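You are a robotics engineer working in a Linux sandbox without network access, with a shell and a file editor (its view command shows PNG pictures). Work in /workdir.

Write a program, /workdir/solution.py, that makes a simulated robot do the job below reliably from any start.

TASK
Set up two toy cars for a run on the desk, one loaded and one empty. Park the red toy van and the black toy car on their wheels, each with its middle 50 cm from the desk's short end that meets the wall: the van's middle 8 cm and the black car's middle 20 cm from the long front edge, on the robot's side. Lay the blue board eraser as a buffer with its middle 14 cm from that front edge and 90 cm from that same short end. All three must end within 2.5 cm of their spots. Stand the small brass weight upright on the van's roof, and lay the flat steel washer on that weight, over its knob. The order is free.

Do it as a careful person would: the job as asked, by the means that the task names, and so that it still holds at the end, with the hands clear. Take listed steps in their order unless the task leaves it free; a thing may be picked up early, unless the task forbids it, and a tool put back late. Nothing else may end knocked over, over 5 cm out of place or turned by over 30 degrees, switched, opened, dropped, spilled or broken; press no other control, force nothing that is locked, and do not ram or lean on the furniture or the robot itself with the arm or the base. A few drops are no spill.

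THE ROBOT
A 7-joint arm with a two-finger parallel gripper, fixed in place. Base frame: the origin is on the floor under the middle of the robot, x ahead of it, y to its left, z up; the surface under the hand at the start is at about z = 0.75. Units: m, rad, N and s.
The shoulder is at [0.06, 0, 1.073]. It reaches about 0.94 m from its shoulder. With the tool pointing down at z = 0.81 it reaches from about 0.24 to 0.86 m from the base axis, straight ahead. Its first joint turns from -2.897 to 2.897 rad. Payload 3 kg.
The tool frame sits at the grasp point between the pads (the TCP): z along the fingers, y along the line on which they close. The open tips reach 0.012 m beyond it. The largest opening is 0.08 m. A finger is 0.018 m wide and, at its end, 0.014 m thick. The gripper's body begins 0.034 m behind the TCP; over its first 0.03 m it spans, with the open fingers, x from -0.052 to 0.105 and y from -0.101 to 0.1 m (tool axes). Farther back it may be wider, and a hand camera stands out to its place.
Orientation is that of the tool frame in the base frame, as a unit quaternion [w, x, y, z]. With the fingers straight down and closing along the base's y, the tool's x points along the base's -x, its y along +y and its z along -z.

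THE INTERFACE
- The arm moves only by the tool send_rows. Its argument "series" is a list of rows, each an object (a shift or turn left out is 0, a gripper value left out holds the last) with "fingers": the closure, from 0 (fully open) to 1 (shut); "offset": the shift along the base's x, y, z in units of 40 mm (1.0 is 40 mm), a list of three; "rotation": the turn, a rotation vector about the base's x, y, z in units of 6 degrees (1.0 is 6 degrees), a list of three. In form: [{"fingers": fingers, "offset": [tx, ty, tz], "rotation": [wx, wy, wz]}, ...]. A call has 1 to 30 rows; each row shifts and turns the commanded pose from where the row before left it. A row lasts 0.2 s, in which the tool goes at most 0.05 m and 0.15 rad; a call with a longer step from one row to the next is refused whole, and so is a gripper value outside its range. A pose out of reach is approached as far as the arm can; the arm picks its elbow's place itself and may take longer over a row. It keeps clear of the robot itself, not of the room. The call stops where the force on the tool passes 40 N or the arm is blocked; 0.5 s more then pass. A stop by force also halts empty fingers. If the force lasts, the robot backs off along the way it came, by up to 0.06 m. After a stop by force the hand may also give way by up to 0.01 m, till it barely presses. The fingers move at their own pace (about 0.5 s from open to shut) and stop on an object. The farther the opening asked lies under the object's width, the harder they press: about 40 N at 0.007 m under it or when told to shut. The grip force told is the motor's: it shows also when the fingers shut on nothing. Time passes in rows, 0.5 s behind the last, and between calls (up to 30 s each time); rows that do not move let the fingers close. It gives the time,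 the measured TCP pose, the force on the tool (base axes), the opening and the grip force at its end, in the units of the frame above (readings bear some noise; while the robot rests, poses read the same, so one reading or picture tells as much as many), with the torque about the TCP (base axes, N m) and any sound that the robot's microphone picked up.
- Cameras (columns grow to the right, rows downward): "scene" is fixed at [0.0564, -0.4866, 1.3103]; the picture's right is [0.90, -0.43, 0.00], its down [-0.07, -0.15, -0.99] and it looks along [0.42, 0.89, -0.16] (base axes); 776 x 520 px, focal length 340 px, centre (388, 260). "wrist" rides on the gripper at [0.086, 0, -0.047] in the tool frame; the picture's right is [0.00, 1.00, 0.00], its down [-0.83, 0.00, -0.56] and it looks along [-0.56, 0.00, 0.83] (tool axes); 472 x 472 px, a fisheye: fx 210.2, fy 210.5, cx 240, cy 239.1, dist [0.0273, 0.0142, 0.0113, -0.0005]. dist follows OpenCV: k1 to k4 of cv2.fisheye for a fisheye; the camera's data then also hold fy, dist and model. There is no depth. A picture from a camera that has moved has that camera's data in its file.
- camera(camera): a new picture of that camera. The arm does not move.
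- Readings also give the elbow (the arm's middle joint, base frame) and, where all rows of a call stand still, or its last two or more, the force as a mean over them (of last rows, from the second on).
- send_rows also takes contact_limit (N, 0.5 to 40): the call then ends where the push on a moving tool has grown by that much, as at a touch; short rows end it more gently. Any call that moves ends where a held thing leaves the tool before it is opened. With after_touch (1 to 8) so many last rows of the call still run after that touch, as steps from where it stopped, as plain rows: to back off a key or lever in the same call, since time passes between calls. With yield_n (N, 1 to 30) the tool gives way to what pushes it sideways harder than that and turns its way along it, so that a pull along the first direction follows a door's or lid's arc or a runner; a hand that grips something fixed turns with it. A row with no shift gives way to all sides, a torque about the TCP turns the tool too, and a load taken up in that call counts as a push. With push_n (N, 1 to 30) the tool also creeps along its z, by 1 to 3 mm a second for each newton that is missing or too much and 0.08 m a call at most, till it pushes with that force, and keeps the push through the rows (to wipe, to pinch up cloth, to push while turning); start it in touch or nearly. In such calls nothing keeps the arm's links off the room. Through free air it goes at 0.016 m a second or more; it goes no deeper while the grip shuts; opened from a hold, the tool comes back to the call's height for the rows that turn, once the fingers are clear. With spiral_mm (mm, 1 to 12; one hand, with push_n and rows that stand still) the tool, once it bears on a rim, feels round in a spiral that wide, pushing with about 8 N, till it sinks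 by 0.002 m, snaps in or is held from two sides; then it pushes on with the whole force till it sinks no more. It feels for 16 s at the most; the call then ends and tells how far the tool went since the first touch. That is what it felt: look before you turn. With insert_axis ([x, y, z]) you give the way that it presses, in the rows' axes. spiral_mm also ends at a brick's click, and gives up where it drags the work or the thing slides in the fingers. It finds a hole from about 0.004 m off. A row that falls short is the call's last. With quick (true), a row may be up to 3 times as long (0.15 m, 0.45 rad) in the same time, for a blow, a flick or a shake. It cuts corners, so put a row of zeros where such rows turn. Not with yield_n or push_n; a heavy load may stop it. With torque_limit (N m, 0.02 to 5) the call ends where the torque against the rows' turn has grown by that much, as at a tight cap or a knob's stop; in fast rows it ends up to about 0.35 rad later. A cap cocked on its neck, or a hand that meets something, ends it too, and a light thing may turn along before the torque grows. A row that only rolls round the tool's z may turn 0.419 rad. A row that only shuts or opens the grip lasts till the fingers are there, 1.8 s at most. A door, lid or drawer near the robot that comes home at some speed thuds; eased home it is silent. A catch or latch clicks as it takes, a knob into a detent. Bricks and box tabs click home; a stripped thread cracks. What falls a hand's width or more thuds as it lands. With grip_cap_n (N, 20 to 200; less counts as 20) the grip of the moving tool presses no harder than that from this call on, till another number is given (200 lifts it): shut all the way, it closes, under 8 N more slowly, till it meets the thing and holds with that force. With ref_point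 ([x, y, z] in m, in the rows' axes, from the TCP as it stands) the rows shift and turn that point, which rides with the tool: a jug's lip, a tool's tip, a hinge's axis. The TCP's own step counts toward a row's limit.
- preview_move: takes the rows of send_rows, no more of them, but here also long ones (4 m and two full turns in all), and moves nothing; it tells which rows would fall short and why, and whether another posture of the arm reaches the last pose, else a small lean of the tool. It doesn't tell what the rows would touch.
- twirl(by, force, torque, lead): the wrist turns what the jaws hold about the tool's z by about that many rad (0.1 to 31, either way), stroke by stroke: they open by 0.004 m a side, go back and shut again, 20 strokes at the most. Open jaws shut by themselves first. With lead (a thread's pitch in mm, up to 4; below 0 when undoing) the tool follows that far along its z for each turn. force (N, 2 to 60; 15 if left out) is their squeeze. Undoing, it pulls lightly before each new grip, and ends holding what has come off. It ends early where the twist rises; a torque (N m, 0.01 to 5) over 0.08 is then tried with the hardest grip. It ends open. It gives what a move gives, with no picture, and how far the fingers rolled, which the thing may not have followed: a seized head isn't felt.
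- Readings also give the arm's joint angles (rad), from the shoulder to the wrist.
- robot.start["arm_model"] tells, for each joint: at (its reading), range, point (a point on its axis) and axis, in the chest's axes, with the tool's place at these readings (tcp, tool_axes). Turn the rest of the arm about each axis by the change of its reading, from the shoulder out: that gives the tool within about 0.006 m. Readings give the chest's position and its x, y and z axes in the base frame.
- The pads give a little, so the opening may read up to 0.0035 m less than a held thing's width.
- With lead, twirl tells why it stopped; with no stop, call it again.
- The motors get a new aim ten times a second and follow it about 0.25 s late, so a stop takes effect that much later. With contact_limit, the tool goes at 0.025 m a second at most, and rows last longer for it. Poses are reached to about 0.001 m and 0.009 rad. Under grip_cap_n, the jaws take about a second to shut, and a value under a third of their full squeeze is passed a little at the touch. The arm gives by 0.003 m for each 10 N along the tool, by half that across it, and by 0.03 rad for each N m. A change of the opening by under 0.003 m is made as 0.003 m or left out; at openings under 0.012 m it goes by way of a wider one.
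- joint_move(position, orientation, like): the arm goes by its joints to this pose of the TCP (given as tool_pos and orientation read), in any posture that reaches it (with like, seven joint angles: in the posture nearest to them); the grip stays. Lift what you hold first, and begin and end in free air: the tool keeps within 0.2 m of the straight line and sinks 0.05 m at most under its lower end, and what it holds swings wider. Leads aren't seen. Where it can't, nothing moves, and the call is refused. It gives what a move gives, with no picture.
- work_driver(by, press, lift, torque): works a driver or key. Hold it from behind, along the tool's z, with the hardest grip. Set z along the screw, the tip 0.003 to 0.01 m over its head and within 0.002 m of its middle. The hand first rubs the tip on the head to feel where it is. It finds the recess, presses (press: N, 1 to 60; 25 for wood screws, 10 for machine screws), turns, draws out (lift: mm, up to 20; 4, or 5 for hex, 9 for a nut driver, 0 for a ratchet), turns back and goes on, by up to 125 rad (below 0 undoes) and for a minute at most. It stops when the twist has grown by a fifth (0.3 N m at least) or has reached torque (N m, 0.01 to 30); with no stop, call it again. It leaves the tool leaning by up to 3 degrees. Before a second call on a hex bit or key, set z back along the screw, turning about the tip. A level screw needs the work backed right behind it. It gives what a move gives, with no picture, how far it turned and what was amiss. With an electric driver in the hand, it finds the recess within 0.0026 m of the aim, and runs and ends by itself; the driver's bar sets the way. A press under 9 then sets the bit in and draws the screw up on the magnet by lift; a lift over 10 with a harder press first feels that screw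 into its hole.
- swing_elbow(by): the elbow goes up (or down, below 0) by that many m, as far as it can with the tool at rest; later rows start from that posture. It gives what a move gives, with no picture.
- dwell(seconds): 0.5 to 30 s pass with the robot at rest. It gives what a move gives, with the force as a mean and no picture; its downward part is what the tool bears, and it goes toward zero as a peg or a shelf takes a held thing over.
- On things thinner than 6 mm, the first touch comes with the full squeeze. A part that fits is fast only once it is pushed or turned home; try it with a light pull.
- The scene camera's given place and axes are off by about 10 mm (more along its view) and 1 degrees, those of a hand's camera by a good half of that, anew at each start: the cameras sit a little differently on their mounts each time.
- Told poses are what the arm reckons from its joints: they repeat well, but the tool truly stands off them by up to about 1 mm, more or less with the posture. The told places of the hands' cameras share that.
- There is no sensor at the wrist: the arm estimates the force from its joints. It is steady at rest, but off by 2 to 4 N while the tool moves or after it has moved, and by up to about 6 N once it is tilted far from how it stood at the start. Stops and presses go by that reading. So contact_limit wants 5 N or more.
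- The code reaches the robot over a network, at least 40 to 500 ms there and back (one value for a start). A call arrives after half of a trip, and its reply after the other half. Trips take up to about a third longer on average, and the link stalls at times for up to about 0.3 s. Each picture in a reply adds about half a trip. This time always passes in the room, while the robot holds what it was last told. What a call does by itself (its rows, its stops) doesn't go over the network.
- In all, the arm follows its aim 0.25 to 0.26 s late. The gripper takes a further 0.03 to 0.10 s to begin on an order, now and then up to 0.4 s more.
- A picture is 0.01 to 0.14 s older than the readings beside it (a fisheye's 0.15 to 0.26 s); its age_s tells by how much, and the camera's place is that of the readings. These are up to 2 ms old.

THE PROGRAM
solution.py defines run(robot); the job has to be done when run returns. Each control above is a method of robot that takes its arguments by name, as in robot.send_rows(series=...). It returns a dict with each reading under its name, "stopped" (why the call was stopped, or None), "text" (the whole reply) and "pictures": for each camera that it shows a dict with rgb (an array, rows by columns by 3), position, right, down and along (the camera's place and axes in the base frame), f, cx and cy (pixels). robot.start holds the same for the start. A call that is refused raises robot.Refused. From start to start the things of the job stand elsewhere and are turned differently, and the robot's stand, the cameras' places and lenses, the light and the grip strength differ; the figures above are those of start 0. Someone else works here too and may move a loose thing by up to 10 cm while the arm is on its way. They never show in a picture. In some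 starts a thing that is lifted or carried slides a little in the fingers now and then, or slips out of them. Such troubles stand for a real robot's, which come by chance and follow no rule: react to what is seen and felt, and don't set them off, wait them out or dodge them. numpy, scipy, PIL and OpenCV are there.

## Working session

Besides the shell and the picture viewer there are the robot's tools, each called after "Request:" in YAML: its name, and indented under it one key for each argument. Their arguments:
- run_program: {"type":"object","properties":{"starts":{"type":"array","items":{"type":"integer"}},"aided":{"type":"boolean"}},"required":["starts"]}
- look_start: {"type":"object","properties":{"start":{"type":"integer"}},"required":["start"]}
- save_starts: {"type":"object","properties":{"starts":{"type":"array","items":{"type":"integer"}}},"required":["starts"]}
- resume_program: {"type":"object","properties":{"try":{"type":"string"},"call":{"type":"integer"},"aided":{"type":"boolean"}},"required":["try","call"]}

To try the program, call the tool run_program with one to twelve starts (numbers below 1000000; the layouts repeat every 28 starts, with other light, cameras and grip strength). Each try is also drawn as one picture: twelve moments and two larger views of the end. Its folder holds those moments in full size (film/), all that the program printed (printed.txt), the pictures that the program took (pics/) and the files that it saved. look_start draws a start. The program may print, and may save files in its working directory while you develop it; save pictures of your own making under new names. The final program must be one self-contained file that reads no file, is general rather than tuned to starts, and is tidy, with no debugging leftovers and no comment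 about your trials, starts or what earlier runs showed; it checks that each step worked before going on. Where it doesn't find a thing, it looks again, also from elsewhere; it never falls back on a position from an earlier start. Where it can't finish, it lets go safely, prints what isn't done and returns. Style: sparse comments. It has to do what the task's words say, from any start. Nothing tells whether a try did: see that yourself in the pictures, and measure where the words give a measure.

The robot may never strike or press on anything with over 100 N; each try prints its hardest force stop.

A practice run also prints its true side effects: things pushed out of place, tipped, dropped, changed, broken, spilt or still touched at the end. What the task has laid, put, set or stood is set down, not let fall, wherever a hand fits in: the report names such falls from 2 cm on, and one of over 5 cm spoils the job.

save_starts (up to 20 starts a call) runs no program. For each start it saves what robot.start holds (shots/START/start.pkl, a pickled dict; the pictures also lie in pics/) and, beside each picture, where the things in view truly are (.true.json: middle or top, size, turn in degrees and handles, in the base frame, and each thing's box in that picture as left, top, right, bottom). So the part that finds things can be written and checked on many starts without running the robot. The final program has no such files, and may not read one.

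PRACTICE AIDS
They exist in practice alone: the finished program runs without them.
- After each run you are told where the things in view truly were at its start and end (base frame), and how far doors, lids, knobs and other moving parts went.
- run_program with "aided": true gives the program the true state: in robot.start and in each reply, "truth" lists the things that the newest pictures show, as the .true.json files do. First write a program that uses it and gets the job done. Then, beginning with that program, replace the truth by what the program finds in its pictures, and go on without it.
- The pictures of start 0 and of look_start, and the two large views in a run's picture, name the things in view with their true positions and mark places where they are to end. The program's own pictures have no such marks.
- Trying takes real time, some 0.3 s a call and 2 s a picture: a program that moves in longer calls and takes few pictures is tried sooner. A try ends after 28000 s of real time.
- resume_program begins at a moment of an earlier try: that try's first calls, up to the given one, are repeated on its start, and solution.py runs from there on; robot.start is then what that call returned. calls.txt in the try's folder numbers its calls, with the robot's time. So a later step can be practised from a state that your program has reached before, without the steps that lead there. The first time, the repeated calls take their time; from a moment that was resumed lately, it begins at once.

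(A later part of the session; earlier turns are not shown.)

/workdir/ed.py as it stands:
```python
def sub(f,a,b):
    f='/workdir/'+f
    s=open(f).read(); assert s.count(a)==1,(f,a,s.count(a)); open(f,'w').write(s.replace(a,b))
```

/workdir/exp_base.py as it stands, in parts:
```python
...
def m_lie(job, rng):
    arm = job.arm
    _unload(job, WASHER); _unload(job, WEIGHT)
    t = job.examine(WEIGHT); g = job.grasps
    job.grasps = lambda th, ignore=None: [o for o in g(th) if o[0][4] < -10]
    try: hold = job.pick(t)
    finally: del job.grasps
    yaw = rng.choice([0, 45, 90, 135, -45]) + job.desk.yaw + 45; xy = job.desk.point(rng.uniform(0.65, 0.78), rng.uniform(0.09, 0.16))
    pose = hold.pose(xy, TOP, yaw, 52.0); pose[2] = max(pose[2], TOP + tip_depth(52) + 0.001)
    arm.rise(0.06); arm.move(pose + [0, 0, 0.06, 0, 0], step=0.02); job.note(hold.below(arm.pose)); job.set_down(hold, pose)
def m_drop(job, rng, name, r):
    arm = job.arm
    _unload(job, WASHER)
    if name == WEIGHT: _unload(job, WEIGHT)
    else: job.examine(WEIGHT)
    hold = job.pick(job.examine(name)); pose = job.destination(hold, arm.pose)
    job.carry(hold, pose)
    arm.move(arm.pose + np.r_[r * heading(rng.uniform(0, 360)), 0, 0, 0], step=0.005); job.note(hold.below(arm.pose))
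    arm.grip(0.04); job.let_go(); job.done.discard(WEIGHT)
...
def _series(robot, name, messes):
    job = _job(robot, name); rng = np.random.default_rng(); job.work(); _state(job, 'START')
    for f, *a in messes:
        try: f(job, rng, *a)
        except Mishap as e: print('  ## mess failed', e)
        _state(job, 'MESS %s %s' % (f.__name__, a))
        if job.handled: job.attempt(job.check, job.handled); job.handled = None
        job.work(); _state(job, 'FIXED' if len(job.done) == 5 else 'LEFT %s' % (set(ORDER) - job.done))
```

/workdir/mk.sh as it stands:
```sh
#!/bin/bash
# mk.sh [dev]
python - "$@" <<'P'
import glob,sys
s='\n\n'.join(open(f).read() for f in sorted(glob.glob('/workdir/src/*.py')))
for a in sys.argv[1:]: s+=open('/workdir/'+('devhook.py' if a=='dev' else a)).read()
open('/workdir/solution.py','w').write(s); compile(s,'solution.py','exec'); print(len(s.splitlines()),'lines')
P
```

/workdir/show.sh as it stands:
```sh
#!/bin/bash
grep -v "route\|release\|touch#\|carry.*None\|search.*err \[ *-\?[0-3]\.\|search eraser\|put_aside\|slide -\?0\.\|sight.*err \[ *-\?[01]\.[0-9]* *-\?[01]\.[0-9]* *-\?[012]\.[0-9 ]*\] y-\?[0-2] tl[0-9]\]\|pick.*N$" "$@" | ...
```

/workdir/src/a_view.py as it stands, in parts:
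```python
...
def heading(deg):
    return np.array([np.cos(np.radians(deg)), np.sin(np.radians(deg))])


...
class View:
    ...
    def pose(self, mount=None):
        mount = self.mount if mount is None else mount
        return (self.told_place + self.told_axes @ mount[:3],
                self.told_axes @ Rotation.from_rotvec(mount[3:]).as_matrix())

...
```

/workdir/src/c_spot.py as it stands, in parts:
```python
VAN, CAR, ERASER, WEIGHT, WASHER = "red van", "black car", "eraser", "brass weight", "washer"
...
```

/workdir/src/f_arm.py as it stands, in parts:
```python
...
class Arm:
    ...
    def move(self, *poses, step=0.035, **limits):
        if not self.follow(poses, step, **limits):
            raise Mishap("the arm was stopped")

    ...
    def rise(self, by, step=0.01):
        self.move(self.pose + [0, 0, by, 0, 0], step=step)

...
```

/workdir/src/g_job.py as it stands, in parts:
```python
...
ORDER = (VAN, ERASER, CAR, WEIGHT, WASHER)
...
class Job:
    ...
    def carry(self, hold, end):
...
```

```bash
cd /workdir && ./show.sh runs/019_start17/out.txt | grep -v "not found\|search brass weight -> None" | head -60; grep "touch#" runs/019_start17/out.txt | awk '{print $2,$3,$6,$7}' | sort | head -60 | tr '\n' ';'
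```

```text
  ## START red(0.500 0.080 z14 t0) era(0.900 0.140 z14 t0) bla(0.500 0.199 z12 t0) bra(0.489 0.079 z32 t6) was(0.488 0.079 z35 t5) t578
      stop#117 stopped in row 7: the held thing left the tool; the commanded pose is now the measured one [0.2366, 0.4699, 0.8271] [-0.3, 0.7, 2.3] 0.0
  ## mess failed it slipped from the fingers
  ## MESS m_lie [] red(0.495 0.080 z14 t0) era(0.900 0.140 z14 t0) bla(0.500 0.199 z12 t0) bra(0.497 0.115 z8 t91) was(0.379 0.160 z1 t0) t700
  #127-127 t707 p28 sight brass weight -> brass weight(0.1320 0.5551 0.7580 y221 l90 s0.01)[err [-105.    62.1    0. ] y-0 tl91]
  #127-135 t722 p30 find brass weight -> None
  #139-139 t727 p31 sight brass weight -> brass weight(0.2362 0.4935 0.7580 y50 l90 s0.51)[err [-0.8  0.5  0. ] y0 tl91]
  #147-147 t742 p33 sight brass weight -> brass weight(0.2370 0.4933 0.7580 y50 l90 s0.46)[err [0.  0.3 0. ] y0 tl91]
      stop#159 stopped in row 26: the held thing left the tool; the commanded pose is now the measured on [0.1872, 0.5474, 0.7793] [0.2, 1.4, 3.8] 0.0
  #157-159 carry brass weight RAISED Mishap('it slipped from the fingers')
brass weight: it slipped from the fingers
  #164-164 t772 p35 sight brass weight -> brass weight(0.1871 0.5447 0.7580 y-29 l90 s0.49)[err [ 0.1 -0.3  0. ] y-0 tl91]
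  #171-171 t784 p37 sight brass weight -> brass weight(0.1870 0.5448 0.7580 y-30 l90 s0.45)[err [ 0.  -0.2  0. ] y-0 tl91]
  ## FIXED red(0.495 0.080 z14 t0) era(0.900 0.140 z14 t0) bla(0.500 0.199 z12 t0) bra(0.486 0.079 z32 t6) was(0.485 0.079 z35 t7) t970
  ## MESS m_drop ['brass weight', 0.004] red(0.494 0.080 z14 t0) era(0.900 0.140 z14 t0) bla(0.500 0.199 z12 t0) bra(0.476 0.081 z31 t5) was(0.400 0.161 z1 t0) t1098
  #382-382 t1188 p75 search red van -> red van(0.2241 0.4560 0.7620 y127 l0 s0.36)[err [ 14.1 -14.   -2. ] y172 tl0]
  ## FIXED red(0.494 0.080 z14 t0) era(0.900 0.140 z14 t0) bla(0.500 0.199 z12 t0) bra(0.476 0.081 z31 t5) was(0.476 0.080 z34 t7) t1219
      stop#412 stopped in row 9: the held thing left the tool; the commanded pose is now the measured one [0.2012, 0.5298, 0.8084] [1.9, -0.2, 0.9] 0.0056
  #410-412 carry washer RAISED Mishap('it slipped from the fingers')
      stop#445 stopped in row 8: the held thing left the tool; the commanded pose is now the measured one [0.1666, 0.5255, 0.8012] [1.7, 1.3, 3.0] 0.0
  #443-445 carry brass weight RAISED Mishap('it slipped from the fingers')
  #450-450 t1334 p91 sight brass weight -> brass weight(0.1650 0.5280 0.7580 y125 l90 s0.47)[err [-0.  0.  0.] y0 tl91]
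  #452-452 t1336 p92 sight brass weight -> brass weight(0.1650 0.5279 0.7580 y126 l90 s0.46)[err [ 0.  -0.1  0. ] y0 tl91]
  #454-454 t1338 p93 sight brass weight -> brass weight(0.1649 0.5279 0.7580 y126 l90 s0.47)[err [-0.1 -0.1  0. ] y0 tl91]
      stop#464 stopped in row 6: the held thing left the tool; the commanded pose is now the measured one [0.1673, 0.5312, 0.778] [1.8, 2.4, 5.3] 0.0
  #462-464 carry brass weight RAISED Mishap('it slipped from the fingers')
  ## mess failed it slipped from the fingers
  ## MESS m_drop ['brass weight', 0.008] red(0.492 0.080 z14 t0) era(0.900 0.140 z14 t0) bla(0.500 0.199 z12 t0) bra(0.422 0.091 z8 t91) was(0.478 0.107 z1 t0) t1363
  #474-474 t1369 p96 sight brass weight -> brass weight(0.1669 0.5290 0.7580 y109 l90 s0.49)[err [-0.1 -0.   0. ] y0 tl91]
  #482-482 t1383 p98 sight brass weight -> brass weight(0.1668 0.5288 0.7580 y109 l90 s0.46)[err [-0.2 -0.2  0. ] y0 tl91]
  #501-501 t1414 p100 sight brass weight -> brass weight(0.1360 0.5590 0.7580 y44 l90 s0.50)[err [-1. -0.  0.] y0 tl91]
  #508-508 t1429 p102 sight brass weight -> brass weight(0.1371 0.5583 0.7580 y45 l90 s0.44)[err [ 0.1 -0.7  0. ] y0 tl91]
      slide -1.4 mid [ 3.   0.  11.3] [ 2.2 -0.2 11.5]
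  ## FIXED red(0.492 0.080 z14 t0) era(0.900 0.140 z14 t0) bla(0.500 0.199 z12 t0) bra(0.481 0.078 z32 t6) was(0.480 0.079 z35 t4) t1632
  #646-647 carry brass weight RAISED Mishap('it slipped from the fingers')
      SOUND#686 thud, thud
  ## MESS m_drop ['brass weight', 0.012] red(0.497 0.080 z14 t0) era(0.900 0.140 z14 t0) bla(0.500 0.199 z12 t0) bra(0.385 -0.330 z-742 t91) was(0.380 0.161 z1 t0) t1785
  #696-696 t1790 p134 sight brass weight -> brass weight(0.1859 0.4716 0.7820 y-2 l90 s0.00)[err [342.9 213.6 774. ] y0 tl91]
  ## LEFT {'washer', 'brass weight'} red(0.497 0.080 z14 t0) era(0.900 0.140 z14 t0) bla(0.500 0.199 z12 t0) bra(0.385 -0.330 z-742 t91) was(0.380 0.161 z1 t0) t2428
  ## MESS m_drop ['brass weight', 0.018] red(0.497 0.080 z14 t0) era(0.900 0.140 z14 t0) bla(0.500 0.199 z12 t0) bra(0.385 -0.330 z-742 t91) was(0.380 0.161 z1 t0) t2655
  ## LEFT {'washer', 'brass weight'} red(0.497 0.080 z14 t0) era(0.900 0.140 z14 t0) bla(0.500 0.199 z12 t0) bra(0.385 -0.330 z-742 t91) was(0.380 0.161 z1 t0) t3224
  ## MESS m_drop ['washer', 0.002] red(0.497 0.080 z14 t0) era(0.900 0.140 z14 t0) bla(0.500 0.199 z12 t0) bra(0.385 -0.330 z-742 t91) was(0.380 0.161 z1 t0) t3290
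  ## LEFT {'washer', 'brass weight'} red(0.497 0.080 z14 t0) era(0.900 0.140 z14 t0) bla(0.500 0.199 z12 t0) bra(0.385 -0.330 z-742 t91) was(0.380 0.161 z1 t0) t3852
  ## MESS m_drop ['washer', 0.005] red(0.497 0.080 z14 t0) era(0.900 0.140 z14 t0) bla(0.500 0.199 z12 t0) bra(0.385 -0.330 z-742 t91) was(0.380 0.161 z1 t0) t3918
  ## LEFT {'washer', 'brass weight'} red(0.497 0.080 z14 t0) era(0.900 0.140 z14 t0) bla(0.500 0.199 z12 t0) bra(0.385 -0.330 z-742 t91) was(0.380 0.161 z1 t0) t4484
  ## MESS m_drop ['washer', 0.014] red(0.497 0.080 z14 t0) era(0.900 0.140 z14 t0) bla(0.500 0.199 z12 t0) bra(0.385 -0.330 z-742 t91) was(0.380 0.161 z1 t0) t4550
  ## LEFT {'washer', 'brass weight'} red(0.497 0.080 z14 t0) era(0.900 0.140 z14 t0) bla(0.500 0.199 z12 t0) bra(0.385 -0.330 z-742 t91) was(0.380 0.161 z1 t0) t5117
  ## MESS m_lie [] red(0.497 0.080 z14 t0) era(0.900 0.140 z14 t0) bla(0.500 0.199 z12 t0) bra(0.385 -0.330 z-742 t91) was(0.380 0.161 z1 t0) t5344
  ## LEFT {'washer', 'brass weight'} red(0.497 0.080 z14 t0) era(0.900 0.140 z14 t0) bla(0.500 0.199 z12 t0) bra(0.385 -0.330 z-742 t91) was(0.380 0.161 z1 t0) t5913
['let_go'] z19.0 2.5] ;['let_go'] z49.7 0.2] ;['pick'] z12.4 3.3] ;['pick'] z12.4 3.6] ;['pick'] z12.5 2.5] ;['set_down'] z12.3 3.9] ;['set_down'] z12.4 4.1] ;['set_down'] z12.6 -1.2] ;['set_down'] z13.7 2.7] ;['set_down'] z15.1 0.9] ;['set_down'] z15.3 2.7] ;['set_down'] z15.4 3.0] ;['set_down'] z16.5 4.0] ;['set_down'] z17.0 2.6] ;['set_down'] z37.3 2.8] ;['set_down'] z37.6 4.2] ;
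```

```bash
cd /workdir && python - <<'E'
from ed import sub
sub('exp_base.py','heading(rng.uniform(0, 360)), 0, 0, 0]','heading(job.desk.yaw + (rng.uniform(60, 120) if r > 0.004 else rng.uniform(0, 360))), 0, 0, 0]')
sub('exp_base.py',"""'LEFT %s' % (set(ORDER) - job.done))
""","""'LEFT %s' % (set(ORDER) - job.done))
        if len(job.done) < 5: break
""")
sub('exp_base.py',"""    arm.rise(0.06); arm.move(pose + [0, 0, 0.06, 0, 0], step=0.02); job.note""","""    job.carry(hold, np.r_[pose[:4], arm.tilt]); arm.move(pose + [0, 0, 0.012, 0, 0], step=0.02); job.note""")
E
cat > exp_1.py <<'E'
def run(robot):
    _series(robot, '013_start5', [(m_drop, WASHER, 0.002), (m_drop, WASHER, 0.0025), (m_drop, WASHER, 0.004), (m_drop, WASHER, 0.005), (m_drop, WASHER, 0.014), (m_drop, WEIGHT, 0.006), (m_drop, WEIGHT, 0.010), (m_drop, WEIGHT, 0.016), (m_lie,)])
E
./mk.sh exp_base.py exp_1.py dev
```

```text
1425 lines
```

Request:
resume_program:
  try: "013_start5"
  call: 301
  aided: true

```text
start 5: the program ran to its end; ended at 2568 s after 899 calls; force stops 0; side effects: none; picture: runs/020_start5/film.png
truly, at the start (base frame, m): red toy van middle [0.643, 0.223, 0.764], turned 45.0 degrees; oak desk middle [0.752, 0.349, 0.375], turned 45.0 degrees; black toy car middle [0.792, 0.318, 0.762], turned -17.0 degrees; board eraser middle [0.383, 0.423, 0.764], turned 45.0 degrees; twenty gram weight middle [0.523, 0.393, 0.758], turned -150.0 degrees; washer middle [0.647, 0.005, 0.751], turned -27.0 degrees; microphone mute key middle [0.54, 0.476, 0.925], slid to -0.0 (shut 0.0, open 0.002); microphone head middle [0.54, 0.476, 0.87], turned to -0.0 degrees (shut 0.0, open 35.0); desk microphone middle [0.54, 0.476, 0.8], turned 45.0 degrees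; kit leaflet middle [0.443, 0.598, 0.751], its own corners [[0.453, 0.508, 0.75], [0.531, 0.578, 0.751], [0.432, 0.688, 0.75], [0.354, 0.618, 0.75]], 100% lying open; blue toy car middle [0.649, 0.384, 0.762], turned -56.0 degrees; white bottle cap middle [0.654, 0.513, 0.76], turned 45.0 degrees; microphone cord middle [0.617, 0.61, 0.781]; phone home key middle [0.433, 0.716, 0.761], slid to -0.0 (shut 0.0, open 0.002); top right desk drawer middle [0.472, 0.408, 0.614], slid to 0.0 (shut 0.0, open 0.4); paper scrap middle [0.663, 0.592, 0.751], its own corners [[0.644, 0.561, 0.751], [0.698, 0.586, 0.751], [0.681, 0.622, 0.751], [0.627, 0.597, 0.75]], 100% lying open
truly, at the end (base frame, m): red toy van middle [0.249, 0.43, 0.764], turned -45.0 degrees; oak desk middle [0.752, 0.349, 0.375], turned 45.0 degrees; black toy car middle [0.336, 0.516, 0.762], turned -45.0 degrees; board eraser middle [0.572, 0.189, 0.764], turned 44.0 degrees; twenty gram weight middle [0.241, 0.438, 0.782], turned -148.0 degrees; washer middle [0.301, 0.47, 0.751], turned 160.0 degrees; microphone head middle [0.54, 0.476, 0.87], turned to -0.0 degrees (shut 0.0, open 35.0); kit leaflet middle [0.443, 0.598, 0.751], its own corners [[0.453, 0.508, 0.75], [0.531, 0.578, 0.751], [0.432, 0.688, 0.75], [0.354, 0.618, 0.75]], 100% lying open; red van front left wheel middle [0.273, 0.421, 0.756], turned to -3599.7 degrees (shut 0.0, open 360.0); desk microphone middle [0.54, 0.476, 0.8], turned 45.0 degrees; microphone cord middle [0.617, 0.61, 0.781]; pen middle [0.489, 0.746, 0.765], turned 48.0 degrees; white bottle cap middle [0.654, 0.513, 0.76], turned 45.0 degrees; mobile phone middle [0.48, 0.762, 0.755], turned 45.0 degrees; blue toy car middle [0.649, 0.384, 0.762], turned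 -56.0 degrees; paper scrap middle [0.663, 0.592, 0.751], its own corners [[0.644, 0.561, 0.751], [0.698, 0.586, 0.751], [0.681, 0.622, 0.751], [0.627, 0.597, 0.75]], 100% lying open
truly, parts that move: microphone mute key slides from 0 (shut) to 2 (open) mm: -0 at the start, -0 to -0 on the way, -0 at the end; microphone head turns from 0 (shut) to 35 (open) degrees: -0 at the start, -0 to -0 on the way, -0 at the end; phone home key slides from 0 (shut) to 2 (open) mm: -0 at the start, -0 to -0 on the way, -0 at the end; top right desk drawer slides from 0 (shut) to 400 (open) mm: 0 at the start, 0 to 0 on the way, 0 at the end; top left desk drawer slides from 0 (shut) to 400 (open) mm: 0 at the start, 0 to 0 on the way, 0 at the end; middle right desk drawer slides from 0 (shut) to 400 (open) mm: 0 at the start, 0 to 0 on the way, 0 at the end; red van front left wheel turns from 0 (shut) to 360 (open) degrees: -3921.3 at the start, -3921.3 to -3581.9 on the way, -3599.7 at the end; black car rear right wheel turns from 0 (shut) to 360 (open) degrees: -276.1 at the start, -276.1 to -276.1 on the way, -276.1 at the end
 the fingers / washer: the red van has moved / washer: the red van has moved / washer: the red van has moved / washer: the red van has moved / washer: the red van has moved / washer: the red van has moved / washer: the red van has moved / washer: the red van has moved / washer: the red van has moved t2567 calls 899 pics 181 cpu 159
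```

```bash
cd /workdir; ./show.sh runs/020_start5/out.txt | head -70
```

```text
  ## START red(0.500 0.081 z14 t0) era(0.900 0.139 z14 t0) bla(0.502 0.203 z12 t0) bra(0.486 0.079 z32 t6) was(0.485 0.078 z35 t7) t808
  ## MESS m_drop ['washer', 0.002] red(0.503 0.080 z14 t0) era(0.900 0.139 z14 t0) bla(0.502 0.203 z12 t0) bra(0.490 0.077 z32 t6) was(0.479 0.118 z1 t180) t918
  #126-126 t930 p27 sight washer -> washer(0.2595 0.4734 0.7512 y0 l0 s0.47)[err [-0.5  0.4  0.2] y0 tl180]
  #137-137 t946 p30 sight washer -> washer(0.2595 0.4735 0.7512 y0 l0 s0.51)[err [-0.5  0.5  0.2] y0 tl180]
  #160-164 t998 p34 sight washer -> washer(0.2374 0.4375 0.7864 y0 l5 s0.55)[err [-0.6  0.5  1.4] y0 tl174]
  #182-186 t1054 p40 sight washer -> washer(0.2373 0.4375 0.7863 y0 l6 s0.56)[err [-0.7  0.5  1.3] y0 tl174]
  ## FIXED red(0.502 0.081 z14 t0) era(0.900 0.139 z14 t0) bla(0.502 0.203 z12 t0) bra(0.490 0.078 z32 t6) was(0.489 0.077 z35 t174) t1070
  #196-200 t1087 p44 sight washer -> washer(0.2373 0.4374 0.7863 y0 l5 s0.55)[err [-0.7  0.4  1.3] y0 tl174]
  #217-217 t1133 p45 sight washer -> washer(0.2335 0.5460 0.7512 y0 l0 s0.47)[err [-0.5 -0.   0.2] y0 tl180]
  #223-223 t1142 p47 sight washer -> washer(0.2334 0.5460 0.7512 y0 l0 s0.47)[err [-0.6  0.   0.2] y0 tl180]
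  ## MESS m_drop ['washer', 0.0025] red(0.501 0.081 z14 t0) era(0.900 0.139 z14 t0) bla(0.502 0.203 z12 t0) bra(0.489 0.077 z32 t6) was(0.474 0.118 z1 t0) t1178
  ## FIXED red(0.500 0.080 z14 t0) era(0.900 0.139 z14 t0) bla(0.502 0.203 z12 t0) bra(0.488 0.077 z32 t6) was(0.487 0.077 z35 t7) t1332
  ## MESS m_drop ['washer', 0.004] red(0.530 0.080 z14 t0) era(0.900 0.139 z14 t0) bla(0.502 0.203 z12 t0) bra(0.517 0.078 z32 t6) was(0.452 0.066 z1 t180) t1444
  #377-377 sight washer(0.2041 0.4551 0.7512 y-45 l0 s0.89)[err [0.1 0.1 0.2] y0 tl180] RAISED Mishap('the red van has moved')
washer: the red van has moved
  #390-390 t1476 p77 sight washer -> washer(0.2033 0.4549 0.7512 y0 l0 s0.50)[err [-0.7 -0.1  0.2] y0 tl180]
  #408-408 t1513 p78 sight washer -> washer(0.1628 0.5314 0.7512 y0 l0 s0.48)[err [-1.2  0.4  0.2] y0 tl180]
  #441-441 t1578 p85 sight washer -> washer(0.1629 0.5314 0.7512 y0 l0 s0.47)[err [-1.1  0.4  0.2] y0 tl180]
      slide -1.0 mid [ 0. -0. 11.] [-0.3 -0.1 11. ]
  #464-468 t1634 p89 sight washer -> washer(0.2349 0.4384 0.7861 y0 l10 s0.56)[err [-1.1 -0.6  1.1] y0 tl173]
  #482-486 t1679 p95 sight washer -> washer(0.2348 0.4387 0.7862 y0 l10 s0.55)[err [-1.2 -0.3  1.2] y0 tl173]
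  ## FIXED red(0.500 0.081 z14 t0) era(0.900 0.139 z14 t0) bla(0.502 0.203 z12 t0) bra(0.487 0.078 z31 t6) was(0.486 0.077 z35 t173) t1694
  #496-500 t1710 p99 sight washer -> washer(0.2347 0.4388 0.7864 y0 l10 s0.55)[err [-1.3 -0.2  1.4] y0 tl173]
  #517-517 t1757 p100 sight washer -> washer(0.2333 0.5593 0.7512 y0 l0 s0.48)[err [-0.7  0.3 -0.8] y0 tl177]
  #523-523 t1766 p102 sight washer -> washer(0.2334 0.5590 0.7512 y0 l0 s0.47)[err [-0.6 -0.  -0.8] y0 tl177]
  ## MESS m_drop ['washer', 0.005] red(0.503 0.080 z14 t0) era(0.900 0.139 z14 t0) bla(0.502 0.203 z12 t0) bra(0.491 0.075 z31 t6) was(0.468 0.108 z1 t0) t1803
  #616-621 t1968 p117 sight washer -> washer(0.2396 0.4372 0.7860 y0 l11 s0.53)[err [-0.4  0.2  1. ] y-0 tl10]
  #639-644 t2027 p123 sight washer -> washer(0.2397 0.4372 0.7861 y0 l12 s0.54)[err [-0.3  0.2  1.1] y-0 tl10]
  ## FIXED red(0.504 0.081 z14 t0) era(0.900 0.139 z14 t0) bla(0.502 0.203 z12 t0) bra(0.493 0.081 z32 t6) was(0.490 0.079 z35 t10) t2042
  #654-658 t2059 p127 sight washer -> washer(0.2397 0.4373 0.7863 y0 l11 s0.53)[err [-0.3  0.3  1.3] y-0 tl10]
  ## MESS m_drop ['washer', 0.014] red(0.501 0.081 z14 t0) era(0.900 0.139 z14 t0) bla(0.502 0.203 z12 t0) bra(0.489 0.080 z32 t6) was(0.496 0.109 z1 t0) t2154
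washer: the red van has moved
washer: the red van has moved
      stop#760 stopped in row 6: the held thing left the tool; the commanded pose is now the measured one [0.2392, 0.4391, 0.809] [-0.2, 3.3, 1.2] 0.0084
  #758-760 carry washer RAISED Mishap('it slipped from the fingers')
washer: it slipped from the fingers
  #767-767 t2277 p145 search washer -> None
  #767-767 sight washer(0.2395 0.4394 0.7512 y2 l0 s0.00)[err [-61.5 -30.6   0.2] y-0 tl0] RAISED Mishap('the red van has moved')
washer: the red van has moved
  #784-784 t2313 p150 search washer -> None
  #784-784 sight washer(0.2395 0.4394 0.7512 y2 l0 s0.00)[err [-61.5 -30.6   0.2] y-0 tl0] RAISED Mishap('the red van has moved')
washer: the red van has moved
  #798-798 t2344 p154 search washer -> None
  #798-798 sight washer(0.2395 0.4394 0.7512 y2 l0 s0.00)[err [-61.5 -30.6   0.2] y-0 tl0] RAISED Mishap('the red van has moved')
washer: the red van has moved
  #812-812 t2376 p158 search washer -> None
  #812-812 sight washer(0.2395 0.4394 0.7512 y2 l0 s0.00)[err [-61.5 -30.6   0.2] y-0 tl0] RAISED Mishap('the red van has moved')
washer: the red van has moved
  #826-826 t2407 p162 search washer -> None
  #826-826 sight washer(0.2395 0.4394 0.7512 y2 l0 s0.00)[err [-61.5 -30.6   0.2] y-0 tl0] RAISED Mishap('the red van has moved')
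washer: the red van has moved
  #840-840 t2439 p166 search washer -> None
  #840-840 sight washer(0.2395 0.4394 0.7512 y2 l0 s0.00)[err [-61.5 -30.6   0.2] y-0 tl0] RAISED Mishap('the red van has moved')
washer: the red van has moved
  #854-854 t2470 p170 search washer -> None
  #854-854 sight washer(0.2395 0.4394 0.7512 y2 l0 s0.00)[err [-61.5 -30.6   0.2] y-0 tl0] RAISED Mishap('the red van has moved')
washer: the red van has moved
  #868-868 t2502 p174 search washer -> None
  #868-868 sight washer(0.2395 0.4394 0.7512 y2 l0 s0.00)[err [-61.5 -30.6   0.2] y-0 tl0] RAISED Mishap('the red van has moved')
washer: the red van has moved
  #882-882 t2533 p178 search washer -> None
  #882-882 sight washer(0.2395 0.4394 0.7512 y2 l0 s0.00)[err [-61.5 -30.6   0.2] y-0 tl0] RAISED Mishap('the red van has moved')
washer: the red van has moved
  ## LEFT {'red van', 'washer'} red(0.502 0.080 z14 t0) era(0.900 0.139 z14 t0) bla(0.502 0.203 z12 t0) bra(0.490 0.080 z32 t6) was(0.510 0.145 z1 t0) t2567
```

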